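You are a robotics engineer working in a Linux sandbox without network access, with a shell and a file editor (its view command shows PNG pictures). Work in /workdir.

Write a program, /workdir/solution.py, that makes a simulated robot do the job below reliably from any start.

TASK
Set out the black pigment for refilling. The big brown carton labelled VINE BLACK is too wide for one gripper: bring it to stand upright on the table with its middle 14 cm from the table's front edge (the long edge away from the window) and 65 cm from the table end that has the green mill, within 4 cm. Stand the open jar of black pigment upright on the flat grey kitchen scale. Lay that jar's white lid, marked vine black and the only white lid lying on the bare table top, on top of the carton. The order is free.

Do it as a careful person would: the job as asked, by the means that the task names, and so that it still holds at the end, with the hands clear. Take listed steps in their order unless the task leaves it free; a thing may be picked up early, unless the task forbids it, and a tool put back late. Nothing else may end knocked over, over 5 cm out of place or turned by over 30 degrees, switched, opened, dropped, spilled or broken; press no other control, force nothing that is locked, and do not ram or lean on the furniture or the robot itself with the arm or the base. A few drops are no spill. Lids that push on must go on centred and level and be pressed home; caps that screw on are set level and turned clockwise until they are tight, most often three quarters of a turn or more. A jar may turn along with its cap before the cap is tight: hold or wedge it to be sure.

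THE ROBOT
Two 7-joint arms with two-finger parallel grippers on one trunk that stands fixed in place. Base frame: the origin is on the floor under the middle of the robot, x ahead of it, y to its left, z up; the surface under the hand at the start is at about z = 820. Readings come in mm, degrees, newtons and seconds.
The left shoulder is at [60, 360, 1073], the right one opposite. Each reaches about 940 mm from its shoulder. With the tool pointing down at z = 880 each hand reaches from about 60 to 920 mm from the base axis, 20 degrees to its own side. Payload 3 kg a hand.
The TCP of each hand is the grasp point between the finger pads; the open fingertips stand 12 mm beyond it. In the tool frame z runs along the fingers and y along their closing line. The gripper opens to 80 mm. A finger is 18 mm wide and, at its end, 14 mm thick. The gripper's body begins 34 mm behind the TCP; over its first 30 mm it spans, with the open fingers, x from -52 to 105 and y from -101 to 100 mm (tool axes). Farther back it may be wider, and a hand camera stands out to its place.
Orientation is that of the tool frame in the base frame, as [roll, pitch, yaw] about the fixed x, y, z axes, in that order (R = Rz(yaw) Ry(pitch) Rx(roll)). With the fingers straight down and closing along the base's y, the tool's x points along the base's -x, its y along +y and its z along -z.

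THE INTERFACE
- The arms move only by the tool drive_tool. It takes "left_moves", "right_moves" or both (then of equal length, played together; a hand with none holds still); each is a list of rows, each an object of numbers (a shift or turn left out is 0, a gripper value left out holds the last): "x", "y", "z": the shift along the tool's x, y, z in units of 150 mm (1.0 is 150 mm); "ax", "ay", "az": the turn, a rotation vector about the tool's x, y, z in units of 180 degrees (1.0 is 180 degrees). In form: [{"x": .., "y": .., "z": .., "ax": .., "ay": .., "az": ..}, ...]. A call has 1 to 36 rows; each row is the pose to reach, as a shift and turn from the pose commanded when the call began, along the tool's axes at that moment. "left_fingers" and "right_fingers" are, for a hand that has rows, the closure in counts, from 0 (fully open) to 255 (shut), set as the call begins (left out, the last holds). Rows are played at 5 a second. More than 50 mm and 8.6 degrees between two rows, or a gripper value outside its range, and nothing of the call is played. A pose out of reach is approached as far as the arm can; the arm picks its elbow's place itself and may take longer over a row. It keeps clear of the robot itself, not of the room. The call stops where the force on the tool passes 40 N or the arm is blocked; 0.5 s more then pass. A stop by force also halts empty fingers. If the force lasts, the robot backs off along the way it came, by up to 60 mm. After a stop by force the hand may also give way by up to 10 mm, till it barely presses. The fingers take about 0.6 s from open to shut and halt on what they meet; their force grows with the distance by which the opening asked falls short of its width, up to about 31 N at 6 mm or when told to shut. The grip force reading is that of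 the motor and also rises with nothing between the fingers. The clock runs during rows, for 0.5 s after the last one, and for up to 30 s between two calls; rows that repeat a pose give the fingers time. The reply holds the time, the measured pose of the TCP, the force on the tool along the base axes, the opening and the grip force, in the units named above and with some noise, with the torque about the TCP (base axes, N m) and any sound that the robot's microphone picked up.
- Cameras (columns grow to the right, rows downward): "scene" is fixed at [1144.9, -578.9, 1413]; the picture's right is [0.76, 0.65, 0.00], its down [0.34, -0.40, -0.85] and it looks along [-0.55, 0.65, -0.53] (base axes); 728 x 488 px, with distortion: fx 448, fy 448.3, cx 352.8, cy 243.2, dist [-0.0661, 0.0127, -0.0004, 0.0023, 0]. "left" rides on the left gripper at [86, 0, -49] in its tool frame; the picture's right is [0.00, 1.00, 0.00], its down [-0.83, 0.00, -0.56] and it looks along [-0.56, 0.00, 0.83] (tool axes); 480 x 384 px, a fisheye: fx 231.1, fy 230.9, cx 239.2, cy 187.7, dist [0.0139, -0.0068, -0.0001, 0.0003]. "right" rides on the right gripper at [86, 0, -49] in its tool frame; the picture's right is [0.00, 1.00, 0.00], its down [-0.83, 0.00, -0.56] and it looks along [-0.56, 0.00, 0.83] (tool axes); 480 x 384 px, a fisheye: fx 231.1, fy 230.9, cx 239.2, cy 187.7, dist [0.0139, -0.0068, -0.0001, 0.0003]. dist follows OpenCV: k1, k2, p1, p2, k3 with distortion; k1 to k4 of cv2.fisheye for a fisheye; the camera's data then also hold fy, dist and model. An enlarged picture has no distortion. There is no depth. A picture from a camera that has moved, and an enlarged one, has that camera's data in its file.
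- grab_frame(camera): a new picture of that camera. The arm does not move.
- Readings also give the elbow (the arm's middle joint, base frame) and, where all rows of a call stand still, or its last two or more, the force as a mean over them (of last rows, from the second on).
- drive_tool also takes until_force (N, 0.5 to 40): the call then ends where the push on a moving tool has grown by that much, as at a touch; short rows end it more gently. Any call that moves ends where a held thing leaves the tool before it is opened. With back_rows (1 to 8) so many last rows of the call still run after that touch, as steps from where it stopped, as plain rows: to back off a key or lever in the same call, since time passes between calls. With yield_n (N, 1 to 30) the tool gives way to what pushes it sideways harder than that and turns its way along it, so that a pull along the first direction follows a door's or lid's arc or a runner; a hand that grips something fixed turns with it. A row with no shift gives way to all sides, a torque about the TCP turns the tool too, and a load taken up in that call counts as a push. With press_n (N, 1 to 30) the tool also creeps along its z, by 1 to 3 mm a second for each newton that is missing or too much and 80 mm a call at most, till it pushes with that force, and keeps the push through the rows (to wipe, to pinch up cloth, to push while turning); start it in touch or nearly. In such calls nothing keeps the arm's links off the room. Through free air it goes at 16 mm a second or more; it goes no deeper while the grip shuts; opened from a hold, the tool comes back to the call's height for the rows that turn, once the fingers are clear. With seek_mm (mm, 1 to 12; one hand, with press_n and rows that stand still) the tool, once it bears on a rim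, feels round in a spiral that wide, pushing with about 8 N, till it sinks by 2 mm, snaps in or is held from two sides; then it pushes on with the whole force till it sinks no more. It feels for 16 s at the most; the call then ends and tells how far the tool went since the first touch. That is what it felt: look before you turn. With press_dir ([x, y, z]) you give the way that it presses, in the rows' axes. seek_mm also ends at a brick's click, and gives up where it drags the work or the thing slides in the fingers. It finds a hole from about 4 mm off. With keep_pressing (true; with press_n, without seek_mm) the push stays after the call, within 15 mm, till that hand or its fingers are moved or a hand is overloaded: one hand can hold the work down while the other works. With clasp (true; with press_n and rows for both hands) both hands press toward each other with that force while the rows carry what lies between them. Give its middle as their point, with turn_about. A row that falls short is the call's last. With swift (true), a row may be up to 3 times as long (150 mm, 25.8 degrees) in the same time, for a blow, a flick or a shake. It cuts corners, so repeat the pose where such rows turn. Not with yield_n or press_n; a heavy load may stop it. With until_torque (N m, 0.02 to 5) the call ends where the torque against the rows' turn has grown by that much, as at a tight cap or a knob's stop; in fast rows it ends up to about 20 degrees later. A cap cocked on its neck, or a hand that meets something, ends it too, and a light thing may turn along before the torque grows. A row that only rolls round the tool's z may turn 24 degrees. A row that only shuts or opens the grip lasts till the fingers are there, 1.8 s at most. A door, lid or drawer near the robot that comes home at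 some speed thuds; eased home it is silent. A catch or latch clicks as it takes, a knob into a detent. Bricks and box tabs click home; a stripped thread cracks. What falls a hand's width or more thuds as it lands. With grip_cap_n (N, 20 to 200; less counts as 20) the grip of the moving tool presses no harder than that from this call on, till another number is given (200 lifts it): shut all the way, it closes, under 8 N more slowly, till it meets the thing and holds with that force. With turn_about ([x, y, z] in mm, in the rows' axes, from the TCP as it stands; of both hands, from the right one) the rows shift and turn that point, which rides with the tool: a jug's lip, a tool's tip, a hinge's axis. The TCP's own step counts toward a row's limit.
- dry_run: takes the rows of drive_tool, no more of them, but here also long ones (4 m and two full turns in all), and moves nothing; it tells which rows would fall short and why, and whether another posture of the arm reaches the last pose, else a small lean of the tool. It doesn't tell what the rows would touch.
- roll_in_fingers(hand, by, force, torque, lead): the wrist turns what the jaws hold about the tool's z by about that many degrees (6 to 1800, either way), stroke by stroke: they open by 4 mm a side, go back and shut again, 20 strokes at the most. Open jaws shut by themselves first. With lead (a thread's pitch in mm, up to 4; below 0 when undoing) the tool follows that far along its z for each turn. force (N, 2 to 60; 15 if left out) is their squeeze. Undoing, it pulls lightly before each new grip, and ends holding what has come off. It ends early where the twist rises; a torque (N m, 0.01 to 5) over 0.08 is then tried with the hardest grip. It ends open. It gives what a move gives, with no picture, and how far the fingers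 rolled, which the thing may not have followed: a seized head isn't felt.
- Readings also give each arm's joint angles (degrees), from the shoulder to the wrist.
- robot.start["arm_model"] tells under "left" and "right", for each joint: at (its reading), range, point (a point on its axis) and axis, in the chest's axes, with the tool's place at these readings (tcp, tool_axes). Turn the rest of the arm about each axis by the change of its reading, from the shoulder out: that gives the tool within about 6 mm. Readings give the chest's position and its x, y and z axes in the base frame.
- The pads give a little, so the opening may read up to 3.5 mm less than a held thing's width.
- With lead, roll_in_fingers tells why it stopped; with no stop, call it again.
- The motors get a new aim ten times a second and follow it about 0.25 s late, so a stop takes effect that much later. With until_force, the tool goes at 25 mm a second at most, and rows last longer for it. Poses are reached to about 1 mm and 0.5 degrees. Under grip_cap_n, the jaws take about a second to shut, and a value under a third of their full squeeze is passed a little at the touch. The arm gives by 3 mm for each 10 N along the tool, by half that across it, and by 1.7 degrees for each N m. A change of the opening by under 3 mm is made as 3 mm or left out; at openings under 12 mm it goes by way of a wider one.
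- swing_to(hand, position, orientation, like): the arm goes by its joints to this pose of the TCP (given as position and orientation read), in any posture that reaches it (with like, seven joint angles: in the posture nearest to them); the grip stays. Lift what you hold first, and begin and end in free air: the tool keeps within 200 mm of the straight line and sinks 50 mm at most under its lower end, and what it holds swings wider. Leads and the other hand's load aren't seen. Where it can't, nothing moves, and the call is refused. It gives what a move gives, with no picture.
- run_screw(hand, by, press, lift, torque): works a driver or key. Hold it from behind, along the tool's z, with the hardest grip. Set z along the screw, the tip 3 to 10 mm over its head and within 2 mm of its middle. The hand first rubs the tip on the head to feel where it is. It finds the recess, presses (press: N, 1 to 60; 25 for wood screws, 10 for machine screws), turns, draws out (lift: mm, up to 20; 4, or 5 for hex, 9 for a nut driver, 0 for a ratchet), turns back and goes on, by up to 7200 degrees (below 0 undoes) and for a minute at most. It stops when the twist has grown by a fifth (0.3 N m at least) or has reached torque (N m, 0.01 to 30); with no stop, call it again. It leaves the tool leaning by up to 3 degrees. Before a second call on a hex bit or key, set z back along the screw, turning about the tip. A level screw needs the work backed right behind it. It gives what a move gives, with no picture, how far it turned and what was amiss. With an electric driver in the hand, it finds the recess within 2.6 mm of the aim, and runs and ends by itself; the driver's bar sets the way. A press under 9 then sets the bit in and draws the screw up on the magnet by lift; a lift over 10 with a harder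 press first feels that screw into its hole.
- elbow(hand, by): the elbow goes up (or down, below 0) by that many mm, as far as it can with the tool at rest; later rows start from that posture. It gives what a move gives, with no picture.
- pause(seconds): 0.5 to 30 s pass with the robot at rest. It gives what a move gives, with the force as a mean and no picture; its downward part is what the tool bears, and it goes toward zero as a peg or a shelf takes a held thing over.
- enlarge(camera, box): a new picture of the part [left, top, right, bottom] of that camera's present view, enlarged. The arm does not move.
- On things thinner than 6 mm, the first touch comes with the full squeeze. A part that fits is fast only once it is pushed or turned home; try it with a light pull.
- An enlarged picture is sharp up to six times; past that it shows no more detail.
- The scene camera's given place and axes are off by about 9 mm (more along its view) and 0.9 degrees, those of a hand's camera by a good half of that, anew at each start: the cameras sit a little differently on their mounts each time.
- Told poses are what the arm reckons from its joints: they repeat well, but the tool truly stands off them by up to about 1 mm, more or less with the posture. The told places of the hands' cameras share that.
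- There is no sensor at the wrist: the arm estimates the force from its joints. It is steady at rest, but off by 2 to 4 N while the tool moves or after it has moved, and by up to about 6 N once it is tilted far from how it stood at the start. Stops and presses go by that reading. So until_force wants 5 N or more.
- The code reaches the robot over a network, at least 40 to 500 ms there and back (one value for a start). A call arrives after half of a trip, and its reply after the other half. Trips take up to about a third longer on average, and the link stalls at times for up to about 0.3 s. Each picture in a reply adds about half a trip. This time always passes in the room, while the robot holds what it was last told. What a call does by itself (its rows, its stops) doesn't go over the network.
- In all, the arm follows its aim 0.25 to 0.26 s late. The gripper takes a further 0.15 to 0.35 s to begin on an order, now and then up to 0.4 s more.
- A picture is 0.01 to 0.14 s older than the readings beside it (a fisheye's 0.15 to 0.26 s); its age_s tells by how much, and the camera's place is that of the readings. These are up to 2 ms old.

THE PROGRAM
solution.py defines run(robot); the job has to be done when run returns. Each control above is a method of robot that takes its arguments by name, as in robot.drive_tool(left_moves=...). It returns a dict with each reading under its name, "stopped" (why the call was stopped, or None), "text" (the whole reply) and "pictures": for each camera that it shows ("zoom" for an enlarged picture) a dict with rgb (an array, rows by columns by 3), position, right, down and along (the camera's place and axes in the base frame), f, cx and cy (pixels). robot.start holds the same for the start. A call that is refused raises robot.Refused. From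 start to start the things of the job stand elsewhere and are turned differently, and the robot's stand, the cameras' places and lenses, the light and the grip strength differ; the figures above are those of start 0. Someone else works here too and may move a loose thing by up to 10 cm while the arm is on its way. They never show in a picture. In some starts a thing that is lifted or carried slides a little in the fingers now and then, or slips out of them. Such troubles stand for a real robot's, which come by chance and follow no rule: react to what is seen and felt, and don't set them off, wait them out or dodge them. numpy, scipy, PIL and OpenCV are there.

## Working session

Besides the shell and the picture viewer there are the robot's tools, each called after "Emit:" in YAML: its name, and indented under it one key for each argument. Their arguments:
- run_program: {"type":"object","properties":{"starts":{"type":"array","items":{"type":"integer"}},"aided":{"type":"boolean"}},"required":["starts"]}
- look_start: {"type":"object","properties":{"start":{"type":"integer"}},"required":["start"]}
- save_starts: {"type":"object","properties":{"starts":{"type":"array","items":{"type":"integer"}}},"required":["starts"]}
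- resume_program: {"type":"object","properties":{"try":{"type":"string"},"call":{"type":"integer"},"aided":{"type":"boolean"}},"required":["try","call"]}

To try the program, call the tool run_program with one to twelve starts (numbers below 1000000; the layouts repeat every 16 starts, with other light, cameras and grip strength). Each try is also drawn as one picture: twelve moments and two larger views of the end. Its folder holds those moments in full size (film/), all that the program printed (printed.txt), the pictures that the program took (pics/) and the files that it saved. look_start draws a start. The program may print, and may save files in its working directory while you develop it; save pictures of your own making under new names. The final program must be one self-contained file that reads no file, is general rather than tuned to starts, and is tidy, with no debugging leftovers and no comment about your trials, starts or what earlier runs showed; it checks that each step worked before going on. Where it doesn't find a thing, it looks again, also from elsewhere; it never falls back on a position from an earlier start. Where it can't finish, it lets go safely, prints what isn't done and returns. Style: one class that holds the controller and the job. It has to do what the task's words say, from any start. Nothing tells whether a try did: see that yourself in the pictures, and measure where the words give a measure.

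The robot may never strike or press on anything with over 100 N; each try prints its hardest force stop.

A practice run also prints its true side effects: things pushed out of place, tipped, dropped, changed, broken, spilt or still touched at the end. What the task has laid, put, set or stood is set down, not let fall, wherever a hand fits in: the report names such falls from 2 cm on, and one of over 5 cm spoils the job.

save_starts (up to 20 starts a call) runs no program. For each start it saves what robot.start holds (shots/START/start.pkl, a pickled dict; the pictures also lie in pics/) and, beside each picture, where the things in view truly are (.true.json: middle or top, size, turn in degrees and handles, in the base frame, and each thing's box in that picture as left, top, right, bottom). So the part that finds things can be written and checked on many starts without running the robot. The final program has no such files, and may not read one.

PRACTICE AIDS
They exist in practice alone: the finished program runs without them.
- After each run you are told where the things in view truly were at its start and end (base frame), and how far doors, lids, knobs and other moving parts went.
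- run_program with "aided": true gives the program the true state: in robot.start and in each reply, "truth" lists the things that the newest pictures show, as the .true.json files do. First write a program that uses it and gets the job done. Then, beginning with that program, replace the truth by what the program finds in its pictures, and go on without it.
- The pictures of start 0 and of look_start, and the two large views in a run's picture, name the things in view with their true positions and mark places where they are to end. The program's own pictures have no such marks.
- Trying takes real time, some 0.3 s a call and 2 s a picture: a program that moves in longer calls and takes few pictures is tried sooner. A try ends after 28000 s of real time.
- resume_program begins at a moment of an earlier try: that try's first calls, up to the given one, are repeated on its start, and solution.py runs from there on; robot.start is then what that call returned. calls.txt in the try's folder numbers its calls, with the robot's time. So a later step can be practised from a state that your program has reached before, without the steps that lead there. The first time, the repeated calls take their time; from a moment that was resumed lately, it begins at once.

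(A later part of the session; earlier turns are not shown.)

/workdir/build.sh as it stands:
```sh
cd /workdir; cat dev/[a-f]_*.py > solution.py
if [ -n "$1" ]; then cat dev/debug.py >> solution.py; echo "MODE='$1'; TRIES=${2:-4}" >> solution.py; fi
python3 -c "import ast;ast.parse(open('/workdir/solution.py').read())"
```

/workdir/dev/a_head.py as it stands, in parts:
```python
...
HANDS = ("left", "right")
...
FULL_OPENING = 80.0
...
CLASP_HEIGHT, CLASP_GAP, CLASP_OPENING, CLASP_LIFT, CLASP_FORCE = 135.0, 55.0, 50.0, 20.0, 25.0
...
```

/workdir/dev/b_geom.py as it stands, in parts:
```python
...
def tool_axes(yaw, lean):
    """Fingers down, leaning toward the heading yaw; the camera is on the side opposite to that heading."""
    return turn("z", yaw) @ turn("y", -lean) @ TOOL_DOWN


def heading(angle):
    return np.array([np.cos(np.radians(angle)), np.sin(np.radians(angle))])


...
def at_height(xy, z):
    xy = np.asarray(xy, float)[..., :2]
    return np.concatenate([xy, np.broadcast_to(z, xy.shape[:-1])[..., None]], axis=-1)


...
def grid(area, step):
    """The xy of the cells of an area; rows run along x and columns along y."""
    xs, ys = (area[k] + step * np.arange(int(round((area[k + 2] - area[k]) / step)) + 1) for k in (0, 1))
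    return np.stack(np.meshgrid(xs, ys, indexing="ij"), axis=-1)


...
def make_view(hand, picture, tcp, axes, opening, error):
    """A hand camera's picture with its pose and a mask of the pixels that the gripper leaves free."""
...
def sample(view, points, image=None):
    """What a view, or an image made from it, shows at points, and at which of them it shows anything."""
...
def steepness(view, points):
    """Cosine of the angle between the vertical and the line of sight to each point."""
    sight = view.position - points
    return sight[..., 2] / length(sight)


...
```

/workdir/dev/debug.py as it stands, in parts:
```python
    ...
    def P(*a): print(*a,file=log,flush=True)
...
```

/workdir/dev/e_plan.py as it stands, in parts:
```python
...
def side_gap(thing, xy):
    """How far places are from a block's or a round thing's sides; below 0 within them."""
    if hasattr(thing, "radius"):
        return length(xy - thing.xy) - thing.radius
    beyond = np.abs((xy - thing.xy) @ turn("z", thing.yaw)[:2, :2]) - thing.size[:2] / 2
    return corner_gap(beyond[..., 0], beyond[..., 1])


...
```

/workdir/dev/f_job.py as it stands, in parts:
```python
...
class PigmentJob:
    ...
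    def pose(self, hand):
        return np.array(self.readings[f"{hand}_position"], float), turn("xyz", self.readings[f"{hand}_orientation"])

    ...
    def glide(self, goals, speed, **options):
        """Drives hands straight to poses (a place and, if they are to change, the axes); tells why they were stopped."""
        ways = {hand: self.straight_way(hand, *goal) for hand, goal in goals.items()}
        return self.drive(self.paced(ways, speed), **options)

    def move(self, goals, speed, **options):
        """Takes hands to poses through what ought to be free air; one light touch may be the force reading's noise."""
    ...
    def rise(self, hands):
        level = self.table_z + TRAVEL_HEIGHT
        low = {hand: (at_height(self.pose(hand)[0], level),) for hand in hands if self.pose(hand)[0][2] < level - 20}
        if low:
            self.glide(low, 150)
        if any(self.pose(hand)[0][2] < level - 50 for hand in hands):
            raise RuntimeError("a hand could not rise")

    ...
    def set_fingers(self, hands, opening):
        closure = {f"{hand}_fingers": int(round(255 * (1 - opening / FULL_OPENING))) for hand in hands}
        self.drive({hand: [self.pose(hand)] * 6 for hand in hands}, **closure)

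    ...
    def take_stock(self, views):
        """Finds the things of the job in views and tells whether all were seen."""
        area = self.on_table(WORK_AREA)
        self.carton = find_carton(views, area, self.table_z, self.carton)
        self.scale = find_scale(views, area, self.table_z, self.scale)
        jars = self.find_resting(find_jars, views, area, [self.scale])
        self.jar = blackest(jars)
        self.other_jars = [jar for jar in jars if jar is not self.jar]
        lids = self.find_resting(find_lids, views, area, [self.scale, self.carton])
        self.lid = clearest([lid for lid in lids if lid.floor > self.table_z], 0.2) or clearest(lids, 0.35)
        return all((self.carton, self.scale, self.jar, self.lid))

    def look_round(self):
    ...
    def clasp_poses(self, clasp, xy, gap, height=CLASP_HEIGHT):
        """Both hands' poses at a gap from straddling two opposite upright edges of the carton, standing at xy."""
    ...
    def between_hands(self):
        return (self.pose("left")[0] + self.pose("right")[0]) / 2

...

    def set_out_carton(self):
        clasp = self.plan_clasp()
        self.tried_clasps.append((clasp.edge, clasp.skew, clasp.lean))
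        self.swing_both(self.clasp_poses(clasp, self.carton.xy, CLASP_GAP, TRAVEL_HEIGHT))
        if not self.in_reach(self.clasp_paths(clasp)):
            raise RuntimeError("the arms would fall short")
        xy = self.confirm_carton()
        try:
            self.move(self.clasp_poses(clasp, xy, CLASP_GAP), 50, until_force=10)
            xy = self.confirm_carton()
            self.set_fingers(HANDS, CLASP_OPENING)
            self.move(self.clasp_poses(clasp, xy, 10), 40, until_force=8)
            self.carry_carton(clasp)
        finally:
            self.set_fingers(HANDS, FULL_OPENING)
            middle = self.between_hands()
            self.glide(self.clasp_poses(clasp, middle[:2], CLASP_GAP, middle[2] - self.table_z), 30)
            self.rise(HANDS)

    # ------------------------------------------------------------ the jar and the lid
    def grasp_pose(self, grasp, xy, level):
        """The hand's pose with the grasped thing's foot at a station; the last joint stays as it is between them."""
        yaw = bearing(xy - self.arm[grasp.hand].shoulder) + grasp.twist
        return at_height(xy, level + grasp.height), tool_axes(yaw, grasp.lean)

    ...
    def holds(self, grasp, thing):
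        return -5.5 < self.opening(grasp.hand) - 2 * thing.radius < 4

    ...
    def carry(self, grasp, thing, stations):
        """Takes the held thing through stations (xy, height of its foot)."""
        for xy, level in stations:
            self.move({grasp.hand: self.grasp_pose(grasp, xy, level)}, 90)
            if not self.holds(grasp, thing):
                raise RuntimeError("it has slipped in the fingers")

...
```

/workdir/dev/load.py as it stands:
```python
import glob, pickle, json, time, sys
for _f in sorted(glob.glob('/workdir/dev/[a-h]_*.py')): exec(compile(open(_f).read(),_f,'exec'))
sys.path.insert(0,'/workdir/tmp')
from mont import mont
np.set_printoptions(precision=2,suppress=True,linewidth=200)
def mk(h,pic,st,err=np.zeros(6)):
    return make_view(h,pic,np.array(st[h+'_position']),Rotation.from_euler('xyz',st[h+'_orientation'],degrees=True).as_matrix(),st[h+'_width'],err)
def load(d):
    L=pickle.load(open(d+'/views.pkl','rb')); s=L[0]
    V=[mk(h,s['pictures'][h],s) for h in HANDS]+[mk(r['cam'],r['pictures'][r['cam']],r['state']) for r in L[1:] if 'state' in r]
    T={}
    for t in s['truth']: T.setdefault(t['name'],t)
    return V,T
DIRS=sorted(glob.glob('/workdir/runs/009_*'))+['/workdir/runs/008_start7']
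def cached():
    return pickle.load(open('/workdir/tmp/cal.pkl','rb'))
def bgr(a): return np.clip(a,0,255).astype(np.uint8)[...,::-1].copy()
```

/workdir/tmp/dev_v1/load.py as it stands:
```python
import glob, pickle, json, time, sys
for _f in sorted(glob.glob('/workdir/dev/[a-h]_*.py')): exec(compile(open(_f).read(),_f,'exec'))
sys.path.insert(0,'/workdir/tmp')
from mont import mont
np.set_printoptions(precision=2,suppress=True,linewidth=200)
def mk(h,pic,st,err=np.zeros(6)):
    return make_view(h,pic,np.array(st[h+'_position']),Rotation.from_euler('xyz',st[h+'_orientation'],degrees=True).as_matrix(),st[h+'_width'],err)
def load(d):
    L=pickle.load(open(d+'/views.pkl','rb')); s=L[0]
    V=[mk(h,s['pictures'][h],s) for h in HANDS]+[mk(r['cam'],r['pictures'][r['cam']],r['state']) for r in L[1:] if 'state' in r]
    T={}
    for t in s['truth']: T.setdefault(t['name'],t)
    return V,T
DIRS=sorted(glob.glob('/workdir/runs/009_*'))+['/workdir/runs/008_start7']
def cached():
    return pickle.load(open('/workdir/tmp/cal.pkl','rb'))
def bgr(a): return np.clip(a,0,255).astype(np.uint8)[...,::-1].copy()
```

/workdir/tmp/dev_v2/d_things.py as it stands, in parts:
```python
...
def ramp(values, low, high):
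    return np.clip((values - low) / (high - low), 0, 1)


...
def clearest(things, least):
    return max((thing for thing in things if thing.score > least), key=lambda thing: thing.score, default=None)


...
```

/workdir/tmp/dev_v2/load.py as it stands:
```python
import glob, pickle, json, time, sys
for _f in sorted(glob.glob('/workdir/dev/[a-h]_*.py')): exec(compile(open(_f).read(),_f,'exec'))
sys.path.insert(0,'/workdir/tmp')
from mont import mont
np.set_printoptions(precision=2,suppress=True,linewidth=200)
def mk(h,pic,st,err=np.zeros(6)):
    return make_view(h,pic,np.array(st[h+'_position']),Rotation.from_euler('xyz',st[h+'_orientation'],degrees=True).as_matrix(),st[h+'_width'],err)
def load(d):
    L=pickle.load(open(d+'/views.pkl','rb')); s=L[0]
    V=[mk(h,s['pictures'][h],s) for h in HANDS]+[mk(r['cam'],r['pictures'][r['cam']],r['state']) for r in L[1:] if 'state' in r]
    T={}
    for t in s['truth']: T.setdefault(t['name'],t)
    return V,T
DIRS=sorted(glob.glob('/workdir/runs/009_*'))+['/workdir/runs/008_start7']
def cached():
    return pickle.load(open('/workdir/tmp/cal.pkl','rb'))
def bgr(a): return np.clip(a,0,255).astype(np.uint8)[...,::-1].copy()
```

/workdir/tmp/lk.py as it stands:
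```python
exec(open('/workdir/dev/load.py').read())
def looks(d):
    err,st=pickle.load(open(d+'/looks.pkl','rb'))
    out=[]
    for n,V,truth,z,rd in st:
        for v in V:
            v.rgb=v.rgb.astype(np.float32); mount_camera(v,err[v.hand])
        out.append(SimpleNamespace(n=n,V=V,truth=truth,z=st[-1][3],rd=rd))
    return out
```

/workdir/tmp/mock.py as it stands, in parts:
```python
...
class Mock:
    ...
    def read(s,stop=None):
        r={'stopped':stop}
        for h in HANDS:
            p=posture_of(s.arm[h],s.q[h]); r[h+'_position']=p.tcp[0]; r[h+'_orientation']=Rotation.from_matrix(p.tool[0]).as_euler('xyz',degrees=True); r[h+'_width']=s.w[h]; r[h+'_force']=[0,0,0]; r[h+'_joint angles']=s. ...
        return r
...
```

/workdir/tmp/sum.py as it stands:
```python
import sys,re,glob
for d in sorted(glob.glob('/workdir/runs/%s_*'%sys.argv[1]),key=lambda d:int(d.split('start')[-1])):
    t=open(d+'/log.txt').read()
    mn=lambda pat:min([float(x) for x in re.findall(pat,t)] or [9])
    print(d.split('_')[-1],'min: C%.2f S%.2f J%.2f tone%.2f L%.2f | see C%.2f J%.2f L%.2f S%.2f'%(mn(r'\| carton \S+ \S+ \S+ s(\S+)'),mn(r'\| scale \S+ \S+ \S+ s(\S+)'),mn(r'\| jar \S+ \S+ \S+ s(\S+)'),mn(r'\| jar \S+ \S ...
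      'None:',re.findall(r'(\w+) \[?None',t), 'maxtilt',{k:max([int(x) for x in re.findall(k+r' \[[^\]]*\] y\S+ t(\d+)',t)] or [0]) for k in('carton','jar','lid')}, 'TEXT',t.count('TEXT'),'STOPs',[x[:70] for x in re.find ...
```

```bash
cd /workdir && python3 tmp/sum.py 015 | cut -c1-330; nproc
```

```text
start17 min: C0.94 S0.85 J0.90 tone1.10 L0.78 | see C0.83 J1.11 L0.64 S0.86 None: [] maxtilt {'carton': 3, 'jar': 0, 'lid': 0} TEXT 0 STOPs []
start21 min: C0.94 S0.73 J0.91 tone1.08 L0.62 | see C0.89 J1.15 L0.58 S0.90 None: ['lid', 'lid', 'lid'] maxtilt {'carton': 1, 'jar': 0, 'lid': 0} TEXT 0 STOPs []
start23 min: C0.90 S0.83 J1.02 tone1.08 L0.77 | see C0.78 J1.15 L0.81 S0.89 None: [] maxtilt {'carton': 1, 'jar': 1, 'lid': 1} TEXT 0 STOPs ['the held thing left the tool carton [520, -106, 915] y-52 t0']
start24 min: C0.93 S0.89 J0.92 tone0.99 L0.37 | see C0.87 J1.10 L0.75 S0.92 None: [] maxtilt {'carton': 2, 'jar': 1, 'lid': 1} TEXT 0 STOPs []
start26 min: C0.88 S0.83 J1.08 tone1.10 L0.71 | see C0.79 J1.33 L0.85 S0.86 None: [] maxtilt {'carton': 1, 'jar': 1, 'lid': 0} TEXT 0 STOPs ['the held thing left the tool']
start27 min: C0.96 S0.81 J1.11 tone1.03 L0.46 | see C0.86 J1.07 L0.68 S0.86 None: [] maxtilt {'carton': 4, 'jar': 0, 'lid': 1} TEXT 0 STOPs ['the held thing left the tool carton [569, -38, 915] y108 t0']
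start28 min: C0.95 S0.76 J1.12 tone1.06 L0.69 | see C0.83 J1.17 L0.47 S0.88 None: [] maxtilt {'carton': 1, 'jar': 1, 'lid': 0} TEXT 0 STOPs []
start29 min: C0.94 S0.86 J1.04 tone1.14 L0.63 | see C0.87 J1.16 L0.54 S0.91 None: [] maxtilt {'carton': 0, 'jar': 1, 'lid': 1} TEXT 0 STOPs []
start30 min: C0.93 S0.79 J0.90 tone1.00 L0.68 | see C0.79 J1.07 L0.46 S0.92 None: [] maxtilt {'carton': 0, 'jar': 0, 'lid': 0} TEXT 0 STOPs []
start32 min: C0.95 S0.77 J0.88 tone1.10 L0.67 | see C0.86 J1.08 L0.84 S0.88 None: [] maxtilt {'carton': 1, 'jar': 1, 'lid': 0} TEXT 0 STOPs ['the force on the tool passed its limit at 40 N (the readings are from ']
start35 min: C0.93 S0.85 J0.96 tone1.10 L0.65 | see C0.85 J1.19 L0.97 S0.87 None: [] maxtilt {'carton': 2, 'jar': 1, 'lid': 0} TEXT 0 STOPs []
start36 min: C0.88 S0.87 J0.94 tone1.07 L0.40 | see C0.73 J1.05 L0.43 S0.87 None: [] maxtilt {'carton': 1, 'jar': 1, 'lid': 0} TEXT 0 STOPs []
2
```

```bash
cd /workdir && for d in runs/012_* runs/015_start{23,26,27,17,30}; do echo $d; grep -B1 -A3 "press_n=6 " $d/log.txt | cut -c1-230; done; tail -n 14 runs/012_start6/log.txt | cut -c1-230
```

```text
runs/012_start6
runs/012_start9
runs/015_start23
  #46 t116 n6 clasp=True press_n=25.0 L[512.4, -34.9, 954.5] F[-15, 24, -6] w51.7 R[531.7, -176.0, 954.5] F[16, -23, 2] w52.8  carton [522, -106, 915] y-50 t0
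  #47 t118 n6 clasp=True press_n=6 L[512.3, -32.6, 955.2] F[-3, 1, 1] w50.0 R[529.0, -178.5, 954.2] F[2, -1, 3] w49.2 STOP stopped in row 4 (right hand): the held thing left the tool carton [520, -106, 915] y-52 t0
  #48 t120 n6 fingers=0 fingers=0 L[512.2, -32.6, 955.2] F[-3, 0, 0] w80.0 R[528.6, -177.6, 954.3] F[3, 1, 2] w80.0 
  #49 t124 n15  L[524.7, 22.1, 954.7] F[-2, -2, 0] w80.0 R[516.7, -232.6, 954.6] F[2, 1, 2] w80.0 
  #50 t127 n11  L[525.3, 22.6, 1109.1] F[-4, 0, 0] w80.0 R[516.3, -232.9, 1109.5] F[3, 1, 0] w80.0 
--
  #82 t205 n6 clasp=True press_n=25.0 L[528.5, -36.5, 955.0] F[0, 27, 4] w52.8 R[510.8, -174.0, 954.4] F[-2, -24, 6] w52.2 
  #83 t207 n6 clasp=True press_n=6 L[527.8, -36.4, 954.8] F[6, 6, 1] w52.8 R[510.7, -174.2, 954.2] F[0, -5, 6] w52.1 
  #84 t210 n6 fingers=0 fingers=0 L[522.6, -40.6, 954.2] F[-2, -1, 0] w80.0 R[510.0, -171.0, 952.1] F[4, -1, 1] w80.0  carton [520, -106, 915] y-53 t0
  #85 t214 n16  L[529.7, 18.4, 953.1] F[-3, -1, -1] w80.0 R[502.6, -230.8, 953.5] F[3, 2, -1] w80.0 
  #86 t217 n11  L[529.4, 18.6, 1109.9] F[-3, -2, -1] w80.0 R[501.6, -230.9, 1109.2] F[2, 2, 0] w80.0 
runs/015_start26
  #47 t116 n6 clasp=True press_n=25.0 L[516.4, -28.5, 954.2] F[-8, 24, 2] w51.6 R[521.7, -170.4, 954.5] F[12, -26, 12] w52.4 
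  #48 t118 n6 clasp=True press_n=6 L[516.2, -27.8, 954.3] F[0, 1, 0] w50.0 R[520.7, -172.5, 953.6] F[5, -6, 2] w49.1 STOP stopped in row 3 (right hand): the held thing left the tool
  #49 t120 n6 fingers=0 fingers=0 L[516.1, -27.8, 954.3] F[0, 0, 0] w79.9 R[520.6, -172.2, 953.7] F[5, -4, 3] w79.9 
  #50 t124 n15  L[535.5, 26.2, 954.2] F[0, 0, 0] w79.9 R[500.9, -225.9, 954.0] F[3, -4, 1] w79.9 
  #51 t127 n11  L[535.1, 26.2, 1109.6] F[-1, 1, -2] w79.9 R[501.3, -225.3, 1109.5] F[5, -6, 0] w79.9 
runs/015_start27
  #47 t105 n6 clasp=True press_n=25.0 L[586.5, 28.9, 960.2] F[-2, 30, -1] w51.6 R[554.9, -108.7, 955.4] F[4, -24, 4] w54.0  carton [570, -39, 917] y109 t2
  #48 t106 n6 clasp=True press_n=6 L[586.2, 31.9, 958.7] F[-2, 4, -2] w50.2 R[552.1, -110.1, 955.4] F[-4, 1, 2] w48.6 STOP stopped in row 3 (left hand): the held thing left the tool carton [569, -38, 915] y108 t0
  #49 t109 n6 fingers=0 fingers=0 L[586.0, 31.9, 959.0] F[0, 0, 0] w79.9 R[552.1, -110.1, 955.3] F[-2, 2, 1] w79.7 
  #50 t113 n15  L[617.9, 76.2, 957.6] F[-2, -2, 2] w79.9 R[519.6, -156.2, 956.8] F[-1, 2, 1] w79.7 
  #51 t115 n11  L[618.6, 75.8, 1109.8] F[0, 0, -2] w79.9 R[520.1, -157.2, 1110.8] F[-1, 2, 0] w79.7 
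runs/015_start17
  #48 t133 n6 clasp=True press_n=25.0 L[533.7, -82.8, 958.9] F[10, 29, -1] w53.0 R[500.5, -216.8, 955.3] F[-11, -18, 7] w53.2  carton [518, -149, 916] y32 t1
  #49 t135 n6 clasp=True press_n=6 L[530.6, -83.3, 959.7] F[6, 10, -5] w51.0 R[499.1, -220.5, 952.7] F[-4, -2, 2] w50.8  carton [515, -151, 916] y34 t1
  #50 t137 n6 fingers=0 fingers=0 L[525.8, -90.3, 961.4] F[-2, -1, 0] w80.0 R[500.3, -220.0, 952.9] F[2, 2, 1] w79.8  carton [514, -152, 915] y35 t0
  #51 t141 n16  L[548.6, -34.6, 957.4] F[-2, -1, 0] w80.0 R[478.0, -275.4, 956.7] F[2, 2, 1] w79.8 
  #52 t144 n11  L[548.8, -34.5, 1109.3] F[-3, -1, 0] w80.0 R[477.9, -275.5, 1109.9] F[3, 2, 2] w79.8 
runs/015_start30
  #46 t97 n6 clasp=True press_n=25.0 L[503.7, 24.1, 956.3] F[-12, 24, 5] w52.8 R[538.3, -110.4, 956.1] F[3, -25, 7] w52.1 
  #47 t99 n6 clasp=True press_n=6 L[503.3, 24.4, 956.3] F[1, 4, 1] w52.8 R[538.6, -110.2, 955.9] F[-1, -9, 7] w51.7 
  #48 t101 n6 fingers=0 fingers=0 L[500.7, 20.9, 956.2] F[-3, -1, 1] w79.8 R[536.7, -105.6, 954.1] F[-2, -2, 1] w79.8 
  #49 t105 n16  L[486.3, 80.3, 955.1] F[-3, 0, 0] w79.8 R[550.4, -163.8, 955.4] F[-3, -2, 2] w79.8 
  #50 t108 n11  L[485.6, 80.0, 1110.1] F[-3, -1, -1] w79.8 R[550.6, -163.7, 1110.2] F[-2, -3, 0] w79.8 
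  #36 t72 n23 clasp=True press_n=25.0 L[550.2, 165.8, 973.2] F[11, 24, -13] w52.0 R[531.9, 24.4, 966.4] F[-14, -24, -7] w51.2  carton [542, 97, 930] y-131 t2
  #37 t77 n23 clasp=True press_n=25.0 L[538.4, 69.1, 973.6] F[10, 24, -10] w52.0 R[520.1, -72.7, 966.2] F[-14, -24, -6] w51.2  carton [530, 1, 930] y-131 t3
  #38 t83 n23 clasp=True press_n=25.0 L[526.9, -28.9, 972.9] F[10, 25, -10] w52.0 R[508.4, -170.6, 966.3] F[-13, -25, -7] w51.2  carton [519, -97, 929] y-131 t2
  #39 t84 n6 clasp=True press_n=25.0 L[526.7, -29.0, 969.3] F[10, 24, -10] w52.0 R[508.2, -170.7, 962.7] F[-13, -26, -7] w51.2  carton [518, -98, 926] y-131 t2
  #40 t86 n6 clasp=True press_n=25.0 L[527.4, -29.2, 965.9] F[10, 24, -10] w51.6 R[508.5, -170.6, 958.3] F[-13, -26, -5] w51.2  carton [519, -97, 922] y-131 t3
  #41 t88 n6 clasp=True press_n=25.0 L[526.9, -29.4, 961.1] F[11, 24, -8] w51.6 R[508.4, -171.1, 954.6] F[-14, -25, -6] w51.2  carton [519, -98, 918] y-131 t2
  #42 t90 n6 clasp=True press_n=25.0 L[527.7, -27.8, 958.9] F[10, 26, -5] w52.0 R[509.1, -169.4, 954.3] F[-14, -23, 5] w51.2  carton [519, -97, 917] y-131 t1
  #43 t91 n6 clasp=True press_n=3 L[523.3, -25.8, 958.2] F[-3, 2, -2] w49.2 R[508.4, -172.4, 954.1] F[-2, 0, 3] w50.0 STOP stopped in row 3 (left hand): the held thing left the tool; the commanded pose is now the measured one cart
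  #44 t94 n15  L[517.2, 26.3, 957.6] F[-2, -4, -3] w48.8 R[514.7, -226.1, 956.8] F[-3, -1, 6] w50.0 
  #45 t97 n11  L[516.2, 25.9, 1109.4] F[-3, -1, -2] w48.8 R[514.5, -225.8, 1109.5] F[0, 1, 3] w50.0 
  #46 t99 n6 fingers=0 fingers=0 L[516.3, 25.8, 1109.3] F[-4, -1, -2] w80.0 R[514.6, -225.9, 1109.4] F[0, 1, 3] w80.0 
PRINT Setback with the carton at its place: stopped in row 3 (left hand): the held thing left the tool; the commanded pose is now the measured one
PRINT Not done: the lid on the carton; the jar on the scale
real 160
```

```bash
cd /workdir && grep -B14 -A12 "slipped" runs/015_start28/log.txt | cut -c1-220; cat runs/015_start28/printed.txt; ls runs/015_start28; cat runs/015_start28/*.txt | grep -i -E "slid|slip|moved" | head
```

```text
  #118 t245 n13  L[682.0, 463.2, 951.1] F[1, 1, 0] w80.0 
  SEE find_jars ['[680.5, 463.0] z820 s1.27 tone-1.20']
  #121 t248 n8  L[681.7, 462.2, 896.4] F[2, 1, -1] w80.0 
  SEE find_jars ['[681.0, 463.5] z820 s1.36 tone-1.31']
  #124 t251 n7  L[680.8, 463.6, 883.8] F[1, 0, 0] w80.0 
  #125 t255 n14 l_force=7 L[680.5, 462.7, 846.0] F[1, 1, 0] w80.0 
  #126 t257 n6 fingers=255 L[680.4, 462.6, 845.9] F[1, 1, 0] w50.9 
  #127 t259 n6  L[680.2, 462.7, 861.3] F[2, 2, -1] w50.9  jar [681, 462, 859] y93 t0
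  #128 t263 n19  L[593.0, 227.6, 861.1] F[0, 1, -1] w48.8  jar [593, 228, 844] y71 t1
  #129 t264 n14 l_force=6 L[593.2, 227.7, 861.1] F[1, 0, 0] w48.8 STOP stopped in row 3 (left hand): TOUCH
  #130 t266 n14 l_force=6 L[593.2, 227.7, 861.1] F[0, 0, 0] w48.8 STOP stopped in row 3 (left hand): TOUCH
  #131 t268 n6 fingers=0 L[593.2, 227.7, 861.1] F[0, 0, -1] w79.8  jar [593, 228, 843] y71 t0
  #132 t270 n10  L[593.5, 228.2, 950.8] F[1, 0, -2] w79.8 
  #133 t273 n11  L[592.4, 227.4, 1121.1] F[0, 1, -1] w79.8 
PRINT Setback with the jar on the scale: it has slipped in the fingers
  #134 t274 swing L [729.8, 370.5, 1114.9] dq [-1, 0, 1, 0, 0, 0, 0] 
  #135 t277 swing R [720.0, -170.1, 1119.9] dq [-1, 0, 1, 0, 0, 0, 0] 
  #139 t280 swing L [659.9, 130.7, 1140.5] dq [-1, 0, 2, 0, -1, 0, 0] 
  #140 t283 swing R [539.8, -230.5, 1170.1] dq [1, 0, -1, 0, 0, 0, 0] 
STOCK 4 goal [516.5, -55.5] | carton [515.8, -56.7] z820 s0.96 y-52.4 | scale [763.6, -122.1] z820 s0.90 y-3.5 | jar [594.5, 227.5] z820 s1.30 tone-1.06 | lid [515.1, -56.6] z1010 s0.73 | others 25 4.8s
GRASP right tw 20 lean 8 open 80.0 cost 2.1 [[594, 227], [780, 17], [786, -114], [781, -123]]
  #144 t293 swing L [480.6, 439.6, 1180.0] dq [2, 0, -1, 0, 0, 0, 0] 
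  #145 t294 swing R [530.8, 157.5, 1120.8] dq [-1, 0, 1, 0, 0, 0, 0] 
  #146 dry every row is in reach
  #147 t298 n14  R[595.5, 228.4, 952.3] F[0, 0, 0] w79.8 
  SEE find_jars ['[594.5, 226.5] z820 s1.20 tone-1.10']
  #150 t301 n7  R[594.0, 227.1, 915.9] F[0, 0, -1] w79.8 
Setback with the carton at its place: stopped in row 3 (left hand): the force on the tool changed by as much as was asked; the commanded pose now lies on the row's line, as far along as the tool got
Setback with the jar on the scale: it has slipped in the fingers
Done.
calls.txt
film
film.png
log.txt
looks.pkl
pics
printed.txt
solution.py
PRINT Setback with the jar on the scale: it has slipped in the fingers
Setback with the jar on the scale: it has slipped in the fingers
```

```bash
cd /workdir && grep -A22 "GRASP left tw 80 lean -8 open 80.0 cost 0.9" runs/015_start21/log.txt | cut -c1-220;  grep -A24 "GRASP right tw 70" runs/015_start21/log.txt | cut -c1-220; grep -h "GRASP" runs/015_*/log.txt | cut -c1-150 | tail -32
```

```text
GRASP left tw 80 lean -8 open 80.0 cost 0.9 [[700, 10], [648, -14], [468, -100]]
  #83 t182 swing R [480.6, -439.6, 1178.0] dq [1, 0, -1, 0, -1, 0, 1] 
  #84 t186 swing L [674.3, 23.7, 1108.2] dq [2, 0, -3, 0, 1, 0, 0] 
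  #85 dry every row is in reach
  #86 t190 n13  L[700.1, 9.8, 938.4] F[-2, -2, -1] w80.0 
  SEE find_lids ['[700.5, 12.0] z819 s0.74']
  #89 t193 n8  L[700.2, 10.3, 883.3] F[0, -1, 0] w80.0 
  SEE find_lids ['[700.3, 12.1] z819 s0.58']
  #92 t196 n7  L[699.7, 12.2, 872.1] F[-2, -2, -1] w80.0 
  #93 t200 n14 l_force=7 L[700.3, 11.6, 832.6] F[0, -2, -2] w80.0 
  #94 t202 n6 fingers=255 L[700.8, 11.9, 832.8] F[-1, -1, 0] w54.7 
  #95 t204 n9  L[700.4, 11.7, 903.6] F[-2, -1, 0] w54.7  lid [699, 10, 896] y-90 t0
  #96 t208 n14  L[649.0, -14.3, 1048.1] F[-1, -1, 0] w54.7  lid [648, -16, 1041] y-94 t0
  #97 t212 n17  L[469.3, -101.5, 1038.3] F[-2, -1, 0] w54.7  lid [467, -103, 1031] y-110 t0
  SEE find_carton ['[468.5, -96.7] z819 s0.89 y-14.2']
  #101 t216 n14 l_force=6 L[468.9, -101.0, 1022.8] F[-1, -3, -1] w54.7 STOP stopped in row 13 (left hand): TOUCH lid [467, -103, 1015] y-110 t0
  #102 t218 n6 l_force=6 L[468.9, -100.9, 1022.7] F[-1, -3, -1] w54.7 STOP stopped in row 4 (left hand): TOUCH
  #103 t220 n6 fingers=0 L[468.9, -100.9, 1022.7] F[-1, -2, -1] w79.7  lid [462, -95, 1015] y-111 t0
  #104 t222 n10  L[469.4, -100.9, 1108.6] F[-3, -1, 0] w79.7 
  #105 t224 n6  L[469.4, -100.9, 1108.6] F[-3, -1, 0] w79.7 
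  #106 t228 swing L [729.6, 369.6, 1113.5] dq [-1, 0, 2, 0, -1, 0, 1] 
  #107 t230 swing R [720.0, -168.8, 1118.5] dq [0, 0, 0, 0, 0, 0, 0] 
  #111 t233 swing L [659.5, 129.5, 1139.1] dq [-1, 0, 1, 0, -1, 0, 0] 
GRASP right tw 70 lean 0 open 80.0 cost 0.1 [[721, 10], [736, -173]]
  #158 t350 swing L [479.6, 440.3, 1179.1] dq [1, 0, 0, 0, 0, 0, 0] 
  #159 t352 swing R [670.8, -18.1, 1119.4] dq [0, 0, 0, 0, 0, 0, 0] 
  #160 dry every row is in reach
  #161 t356 n13  R[722.3, 10.9, 950.7] F[0, 0, 2] w79.9 
  SEE find_jars ['[721.9, 10.0] z819 s1.21 tone-1.24']
  #164 t359 n8  R[722.4, 10.1, 894.6] F[-1, 0, 1] w79.9 
  SEE find_jars ['[720.4, 10.0] z819 s1.30 tone-1.38']
  #167 t362 n6  R[720.8, 9.9, 882.2] F[0, 1, 1] w79.9 
  #168 t365 n14 l_force=7 R[721.3, 9.9, 844.8] F[-1, 0, 2] w79.9 
  #169 t368 n6 fingers=255 R[721.3, 9.9, 844.9] F[-1, 0, 2] w51.8  jar [721, 11, 844] y-160 t0
  #170 t370 n7  R[721.4, 9.2, 877.7] F[0, 1, -1] w51.8  jar [721, 10, 876] y-161 t0
  #171 t373 n16  R[736.4, -173.8, 878.4] F[0, 2, -1] w51.8  jar [737, -173, 877] y-174 t0
  #172 pause jar [736, -172, 877] y-174 t0
  SEE find_scale ['[713.2, -169.7] z819 s0.90 y-4.5']
  #175 t378 n15 l_force=6 R[736.7, -173.6, 863.3] F[-1, 0, 2] w51.8 STOP stopped in row 11 (right hand): TOUCH jar [737, -172, 862] y-174 t0
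  #176 t379 n6 l_force=6 R[736.7, -173.6, 863.3] F[-1, 0, 1] w51.8 STOP stopped in row 4 (right hand): TOUCH
  #177 t382 n6 fingers=0 R[736.8, -173.6, 863.3] F[-1, 0, 1] w79.8  jar [737, -172, 861] y-174 t0
  #178 t384 n11  R[737.2, -172.7, 967.4] F[0, 0, -1] w79.8 
  #179 t387 n11  R[734.4, -174.4, 1119.3] F[0, 0, -1] w79.8 
  #180 t389 swing L [730.2, 369.7, 1113.4] dq [-1, 0, 2, 0, 0, 0, 0] 
  #181 t392 swing R [720.2, -170.2, 1118.6] dq [-2, 0, 2, 0, -1, 0, 0] 
  #185 t395 swing L [660.3, 130.8, 1138.1] dq [-2, 0, 2, 0, -1, 0, 1] 
  #186 t398 swing R [539.6, -230.3, 1169.0] dq [1, 0, 0, 0, 0, 0, 0] 
STOCK 4 goal [467.6, -101.0] | carton [468.7, -100.7] z819 s0.95 y-13.8 | scale [715.1, -171.9] z819 s0.95 y-3.4 | jar [737.6, -172.9] z837 s1.25 tone-1.08 | lid None | others 29 4.6s
GRASP right tw 260 lean -8 open 80.0 cost 1.6 [[762, 10], [786, -172]]
GRASP right tw 90 lean 0 open 80.0 cost 0.7 [[699, 9], [647, -14], [466, -100]]
GRASP right tw 180 lean -32 open 80.0 cost 8.3 [[924, -211], [660, -147], [466, -100]]
GRASP right tw 170 lean -32 open 80.0 cost 12.0 [[923, -211], [660, -147], [465, -99]]
GRASP right tw 180 lean -32 open 80.0 cost 15.7 [[924, -211], [660, -147], [466, -100]]
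GRASP right tw 170 lean -32 open 80.0 cost 19.7 [[923, -211], [660, -147], [466, -100]]
GRASP left tw 250 lean 0 open 80.0 cost 1.5 [[688, 425], [592, 377], [544, 203], [652, 77], [710, 10]]
GRASP right tw 80 lean 0 open 80.0 cost 0.1 [[708, 7], [734, -173]]
GRASP left tw 320 lean 0 open 80.0 cost 0.3 [[748, 9], [698, -14], [517, -100]]
GRASP left tw 320 lean 0 open 80.0 cost 0.7 [[704, 427], [590, 205], [638, 109], [760, 10]]
GRASP right tw 260 lean -8 open 80.0 cost 1.3 [[760, 9], [780, -172]]
GRASP left tw 110 lean -16 open 80.0 cost 2.0 [[800, 58], [754, 39], [570, -38]]
GRASP left tw 320 lean 0 open 80.0 cost 0.9 [[771, 462], [693, 390], [600, 200]]
GRASP right tw 30 lean 8 open 80.0 cost 5.6 [[600, 199], [684, 163], [798, -22], [836, -121]]
GRASP left tw 70 lean 0 open 80.0 cost 0.3 [[750, 60], [694, 32], [515, -57]]
GRASP left tw 310 lean 0 open 80.0 cost 0.3 [[682, 462], [592, 228], [730, 60]]
GRASP right tw 20 lean 8 open 80.0 cost 2.1 [[594, 227], [780, 17], [786, -114], [781, -123]]
GRASP left tw 70 lean -8 open 80.0 cost 0.9 [[749, 59], [705, 39], [522, -42]]
GRASP left tw 80 lean -8 open 80.0 cost 1.0 [[676, 471], [586, 261], [690, 90]]
GRASP right tw 60 lean -8 open 80.0 cost 2.4 [[688, 90], [778, -84], [781, -123]]
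GRASP left tw 80 lean -8 open 80.0 cost 0.9 [[750, 60], [704, 39], [521, -42]]
GRASP left tw 80 lean -8 open 80.0 cost 1.6 [[742, 477], [634, 411], [592, 243], [690, 80]]
GRASP right tw 60 lean -8 open 80.0 cost 1.9 [[690, 80], [780, -99], [782, -122]]
GRASP left tw 320 lean 16 open 80.0 cost 3.7 [[799, 10], [749, -13], [570, -102]]
GRASP left tw 280 lean 0 open 80.0 cost 0.5 [[765, 428], [663, 308], [639, 158], [660, 120]]
GRASP right tw 260 lean -8 open 80.0 cost 2.9 [[659, 119], [773, -13], [831, -170]]
GRASP left tw 320 lean 16 open 80.0 cost 3.7 [[799, 11], [749, -11], [568, -95]]
GRASP left tw 70 lean 0 open 80.0 cost 0.2 [[740, 458], [638, 218], [690, 80]]
GRASP right tw 260 lean -8 open 80.0 cost 3.4 [[690, 82], [762, 10], [832, -171]]
GRASP left tw 90 lean -8 open 80.0 cost 0.9 [[750, 10], [691, -17], [511, -104]]
GRASP left tw 110 lean -24 open 80.0 cost 4.4 [[876, 426], [756, 426], [588, 228], [640, 90]]
GRASP right tw 40 lean 0 open 80.0 cost 0.5 [[640, 89], [760, -66], [781, -171]]
```

```bash
cd /workdir && cp -r dev tmp/dev_v3 && cat > tmp/vis.py <<'EOF'
exec(open('/workdir/tmp/lk.py').read())
st=pickle.load(open('/workdir/shots/0/start.pkl','rb'))
def synth(h,pose):
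    x,y,hh,yaw,lean=pose; tcp=np.array([x,y,820+hh]); R=tool_axes(yaw,lean)
    pic=dict(st['pictures'][h]); pic['position']=tcp+R@[86,0,-49]; pic['right']=R@[0,1,0]; pic['down']=R@[-.829,0,-.559]; pic['along']=R@[-.559,0,.829]
    return make_view(h,pic,tcp,R,80,np.zeros(6))
def show(h,pose,area,z,r,step):
    v=synth(h,pose); P=grid(area,step); sp=heading(np.arange(0,360,22.5)).T
    seen=sample(v,at_height(P[:,:,None]+r*sp,z))[1].all(axis=2); w=ramp(steepness(v,at_height(P,z)),.35,1)**2*seen
    print(h,pose,'cam',v.position); print('     ',' '.join('%4d'%y for y in P[0,:,1]))
    for i in range(len(P)): print('%4d:'%P[i,0,0],' '.join('%4.1f'%a if a>0 else '   .' for a in w[i]))
if __name__=='__main__':
    for p in [(540,-230,350,90,-15),(530,-115,400,90,-10),(540,-120,380,90,-8)]:
        show('right',p,(410,-210,630,30),1020,38,30)
    show('right',(540,-120,380,90,-8),(300,-500,1000,300),838,0,100)
    show('right',(540,-230,350,90,-15),(300,-500,1000,300),838,0,100)
EOF
python3 tmp/vis.py; grep -h "STOCK 12" runs/01[345]_*/log.txt | cut -c1-35 | sort | uniq | tr '\n' ' '
```

```text
right (540, -230, 350, 90, -15) cam [ 540.   -300.39 1239.59]
      -210 -180 -150 -120  -90  -60  -30    0   30
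 410:  0.5    .    .    .    .    .    .    .    .
 440:  0.6    .    .    .    .    .    .    .    .
 470:  0.7    .    .    .    .    .  0.2    .    .
 500:  0.7  0.6  0.5  0.4  0.3  0.2  0.2    .    .
 530:  0.8  0.7  0.5  0.4  0.3  0.2  0.2    .    .
 560:  0.8  0.7  0.5  0.4  0.3  0.2  0.2    .    .
 590:  0.7  0.6  0.5  0.4  0.3  0.2  0.2    .    .
 620:  0.7    .    .    .    .    .    .    .    .
right (530, -115, 400, 90, -10) cam [ 530.   -191.18 1283.19]
      -210 -180 -150 -120  -90  -60  -30    0   30
 410:  0.7  0.7  0.7  0.7  0.6  0.5  0.5    .    .
 440:  0.8  0.8  0.8  0.8  0.7  0.6  0.5  0.4    .
 470:  0.9  0.9  0.9  0.8  0.8  0.7  0.6  0.5  0.4
 500:  1.0  1.0  0.9  0.9  0.8  0.7  0.6  0.5  0.4
 530:  1.0  1.0  1.0  0.9  0.8  0.7  0.6  0.5  0.4
 560:  1.0  1.0  0.9  0.9  0.8  0.7  0.6  0.5  0.4
 590:  0.9  0.9  0.9  0.8  0.8  0.7  0.6  0.5  0.4
 620:  0.8  0.8  0.8  0.8  0.7  0.6  0.5  0.4    .
right (540, -120, 380, 90, -8) cam [ 540.   -198.34 1260.49]
      -210 -180 -150 -120  -90  -60  -30    0   30
 410:  0.7  0.7  0.6  0.6  0.5  0.4    .    .    .
 440:  0.8  0.8  0.7  0.7  0.6  0.5    .    .    .
 470:  0.9  0.9  0.8  0.8  0.7  0.6  0.5  0.4  0.3
 500:  1.0  1.0  0.9  0.8  0.7  0.6  0.5  0.4  0.3
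 530:  1.0  1.0  0.9  0.9  0.7  0.6  0.5  0.4  0.3
 560:  1.0  1.0  0.9  0.8  0.7  0.6  0.5  0.4  0.3
 590:  0.9  0.9  0.9  0.8  0.7  0.6  0.5  0.4  0.3
 620:  0.8  0.8  0.8  0.7  0.6  0.6  0.5  0.4    .
right (540, -120, 380, 90, -8) cam [ 540.   -198.34 1260.49]
      -500 -400 -300 -200 -100    0  100  200  300
 300:    .    .  0.6  0.6  0.6  0.5  0.4    .    .
 400:    .    .  0.8  0.8  0.8  0.6  0.5  0.3  0.2
 500:    .    .  0.9  1.0  0.9  0.7  0.5  0.3  0.2
 600:    .    .  0.9  1.0  0.9  0.7  0.5  0.3  0.2
 700:    .    .  0.7  0.8  0.8  0.6  0.4  0.3  0.2
 800:    .    .  0.6  0.6  0.6  0.5  0.3    .    .
 900:    .    .  0.4  0.4  0.4  0.3  0.2    .    .
1000:    .    .  0.2  0.3  0.2  0.2  0.2  0.1    .
right (540, -230, 350, 90, -15) cam [ 540.   -300.39 1239.59]
      -500 -400 -300 -200 -100    0  100  200  300
 300:  0.5  0.6  0.6  0.6  0.5    .    .    .    .
 400:  0.6  0.8  0.8  0.8  0.6  0.4  0.3  0.2    .
 500:  0.7  0.9  1.0  0.9  0.7  0.5  0.3  0.2    .
 600:  0.7  0.9  1.0  0.9  0.7  0.5  0.3  0.2    .
 700:  0.6  0.7  0.8  0.7  0.6  0.4  0.3  0.2    .
 800:  0.4  0.5  0.6  0.5  0.4    .    .    .    .
 900:  0.3  0.3  0.4  0.3  0.3  0.2    .    .    .
1000:    .  0.2  0.2  0.2  0.2  0.1    .    .    .
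STOCK 12 goal [467.6, -101.0] | car STOCK 12 goal [515.1, -105.9] | car STOCK 12 goal [516.5, -55.5] | cart STOCK 12 goal [516.5, -99.5] | cart STOCK 12 goal [517.7, -152.9] | car STOCK 12 goal [518.5, -96.6] | cart STOCK 12 goal [518.9, -147.4] | car STOCK 12 goal [519.1, -106.1] | car STOCK 12 goal [519.6, -98.7] | cart STOCK 12 goal [520.8, -43.0] | cart STOCK 12 goal [521.3, -43.0] | cart STOCK 12 goal [522.0, -97.0] | cart STOCK 12 goal [566.8, -41.7] | cart STOCK 12 goal [569.0, -98.8] | cart STOCK 12 goal [569.5, -97.1] | cart STOCK 12 goal [572.0, -96.8] | cart STOCK 12 goal [573.1, -103.8] | car STOCK 12 goal [573.8, -38.8] | cart STOCK 12 goal [578.9, -99.8] | cart 
```

```bash
cd /workdir && python3 - <<'EOF'
import re
def sub(f,a,b):
    t=open(f).read(); assert t.count(a)==1,(f,a,t.count(a)); open(f,'w').write(t.replace(a,b))
sub('dev/a_head.py','(540, -230, 350, 90, -15)','(530, -125, 390, 90, -11)')
F='dev/f_job.py'
sub(F,'''        """Finds the things of the job in views and tells whether all were seen."""''','''        """Finds the things of the job in views and tells whether all were seen clearly."""''')
sub(F,'''or clearest(lids, 0.35)
        return all((self.carton, self.scale, self.jar, self.lid))
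''','''or clearest(lids, 0.4)
        return all((self.carton, self.scale, self.jar, self.lid)) and (self.lid.floor > self.table_z or self.lid.score > 0.55)
''')
sub(F,'''    def set_out_carton(self):
''','''    def leave_carton(self, clasp):
        """Draws the hands back from the carton's edges and up; a call ends early when a hand comes free."""
        apart = self.clasp_poses(clasp, self.between_hands()[:2], CLASP_GAP)
        goals = {hand: (at_height(apart[hand][0], self.pose(hand)[0][2]),) for hand in HANDS}
        for _ in range(3):
            if not self.glide(goals, 30):
                break
        self.set_fingers(HANDS, FULL_OPENING)
        self.rise(HANDS)

    def set_out_carton(self):
''')
sub(F,'''            self.set_fingers(HANDS, FULL_OPENING)
            middle = self.between_hands()
            self.glide(self.clasp_poses(clasp, middle[:2], CLASP_GAP, middle[2] - self.table_z), 30)
            self.rise(HANDS)
''','''            self.leave_carton(clasp)
''')
sub(F,'''        """Takes the held thing through stations (xy, height of its foot)."""
        for xy, level in stations:
            self.move({grasp.hand: self.grasp_pose(grasp, xy, level)}, 90)
            if not self.holds(grasp, thing):
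''','''        """Takes the held thing through stations (xy, height of its foot), checking the hold wherever it could stand."""
        for xy, level in stations:
            self.move({grasp.hand: self.grasp_pose(grasp, xy, level)}, 90)
            over_edge = self.scale and abs(side_gap(self.scale, xy)) < thing.radius
            if not over_edge and not self.holds(grasp, thing):
''')
EOF
(python3 tmp/mock.py 0 1 2 3 4 5 6 7 > tmp/m1.txt &  python3 tmp/mock.py 8 9 10 11 12 13 14 15 > tmp/m2.txt; wait); cat tmp/m1.txt tmp/m2.txt | cut -c1-220; grep -B6 -A8 "PRINT Setback with the carton" runs/015_start21/log.txt | cut -c1-200
```

```text
0 None  C(45,-16,76) L(l 320 16 c3.7) J(l 280 0 c0.4 [660 110]) J(r 260 -8 c3.9) | Done. | 7s
1 None  C(45,16,76) L(r 90 0 c0.6) J(l 350 0 c10.7 [640  50]) J(r 340 0 c0.4) | Done. | 12s
2 None  C(45,-16,76) L(l 90 -8 c0.9) J(l 60 0 c0.6 [760  10]) J(r 190 0 c1.5) | Done. | 4s
3 None  C(135,-16,76) L(l 320 16 c3.7) J(l 70 0 c0.2 [700  80]) J(r 260 -8 c3.6) | Done. | 6s
4 None  C(45,-24,76) L(l 80 -8 c1.0) J(l 120 -24 c4.2 [710  20]) J(r 350 -8 c1.1) | Done. | 10s
5 None  C(135,-16,76) L(l 80 -8 c0.9) J(l 80 -8 c1.8 [730  10]) J(r 80 0 c0.1) | Done. | 3s
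6 None  C(45,-16,76) L(l 90 -8 c0.9) J(l 250 0 c1.0 [760  10]) J(r 270 0 c1.4) | Done. | 3s
7 None  C(135,16,76) L(l 320 0 c0.3) J(l 60 0 c0.4 [760  10]) J(r 260 -8 c1.3) | Done. | 3s
8 None  C(45,24,76) L(l 80 -8 c0.9) J(l 80 -8 c1.6 [730  10]) J(r 50 0 c0.1) | Done. | 4s
9 None  C(135,-16,76) L(l 120 -24 c3.8) J(l 60 0 c0.4 [700  80]) J(r 260 -8 c3.6) | Done. | 5s
10 None  C(135,16,76) L(l 240 0 c0.5) J(l 320 0 c0.7 [760  10]) J(r 260 -8 c1.3) | Done. | 4s
11 None  C(135,16,76) L(l 110 -16 c1.9) J(l 320 0 c0.9 [590 170]) J(r 30 8 c4.6) | Done. | 11s
12 None  C(135,16,76) L(l 320 0 c0.3) J(l 320 0 c0.6 [730  60]) J(r 0 0 c1.3) | Done. | 4s
13 None  C(135,-16,76) L(l 80 -8 c0.9) J(l 70 0 c0.6 [690  90]) J(r 310 0 c2.1) | Done. | 5s
14 None  C(135,-16,76) L(l 90 -8 c0.9) J(l 80 -8 c1.6 [690  70]) J(r 50 -8 c1.5) | Done. | 4s
15 None  C(45,16,76) L(l 90 -8 c0.9) J(l 320 8 c2.1 [760  10]) J(r 80 0 c1.5) | Done. | 3s
  SEE find_carton ['[553.0, 85.5] z819 s0.95 y-11.8']
  #32 t68 n21 l_force=10 L[484.0, 189.7, 1018.5] F[-4, -1, 0] w80.0 R[622.5, -18.4, 1021.5] F[-1, 3, 0] w80.0 STOP stopped in row 12 (right hand): TOUCH carton [596, 11, 915] y-14 t0
  #33 t70 n12 l_force=10 L[483.8, 189.7, 1014.6] F[-2, -2, 0] w80.0 R[622.8, -18.3, 1021.5] F[0, 2, 0] w80.0 STOP stopped in row 3 (right hand): TOUCH
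  #34 t71 n6 fingers=0 fingers=0 L[483.8, 189.7, 1014.6] F[-2, -1, -1] w80.0 R[622.3, -19.1, 1021.5] F[0, 3, 0] w80.0 
  #35 t73 n6  L[484.1, 190.5, 1018.2] F[-5, -2, -1] w80.0 R[623.0, -19.2, 1021.4] F[-1, 4, 7] w80.0 
  #36 t75 n9  L[483.7, 190.6, 1109.3] F[-3, -1, -2] w80.0 R[622.9, -19.6, 1105.7] F[0, 3, -2] w80.0 
PRINT Setback with the carton at its place: stopped in row 3 (right hand): the force on the tool changed by as much as was asked; the commanded pose now lies on the row's line, as far along as the too
  #37 t79 swing L [729.8, 369.9, 1113.4] dq [2, 0, -2, 0, 1, 0, -1] 
  #38 t85 swing R [719.8, -170.4, 1119.0] dq [-1, 0, 1, 0, 0, 0, 0] 
  #42 t88 swing L [660.5, 131.7, 1138.4] dq [-2, 0, 2, 0, -1, 0, 0] 
  #43 t91 swing R [539.9, -230.0, 1168.5] dq [1, 0, -1, 0, 0, 0, 0] 
STOCK 4 goal [467.6, -101.0] | carton [596.4, 11.3] z819 s0.94 y-14.2 | scale [714.6, -170.3] z819 s0.73 y-4.4 | jar [733.4, 421.0] z819 s0.99 tone-1.21 | lid [700.4, 9.7] z819 s0.66 | others 29 5.1s
CLASP -14 135 -24 76 [[596, 11], [518, 11], [467, -101]]
  #47 t102 swing L [536.0, 121.9, 1108.7] dq [-1, 0, 1, 0, 0, 0, 0] 
  #48 t106 swing R [656.3, -99.5, 1108.4] dq [1, 0, -1, 0, 0, 0, 0] 
```

```bash
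cd /workdir && bash build.sh d 6
```

```text
(no output)
```

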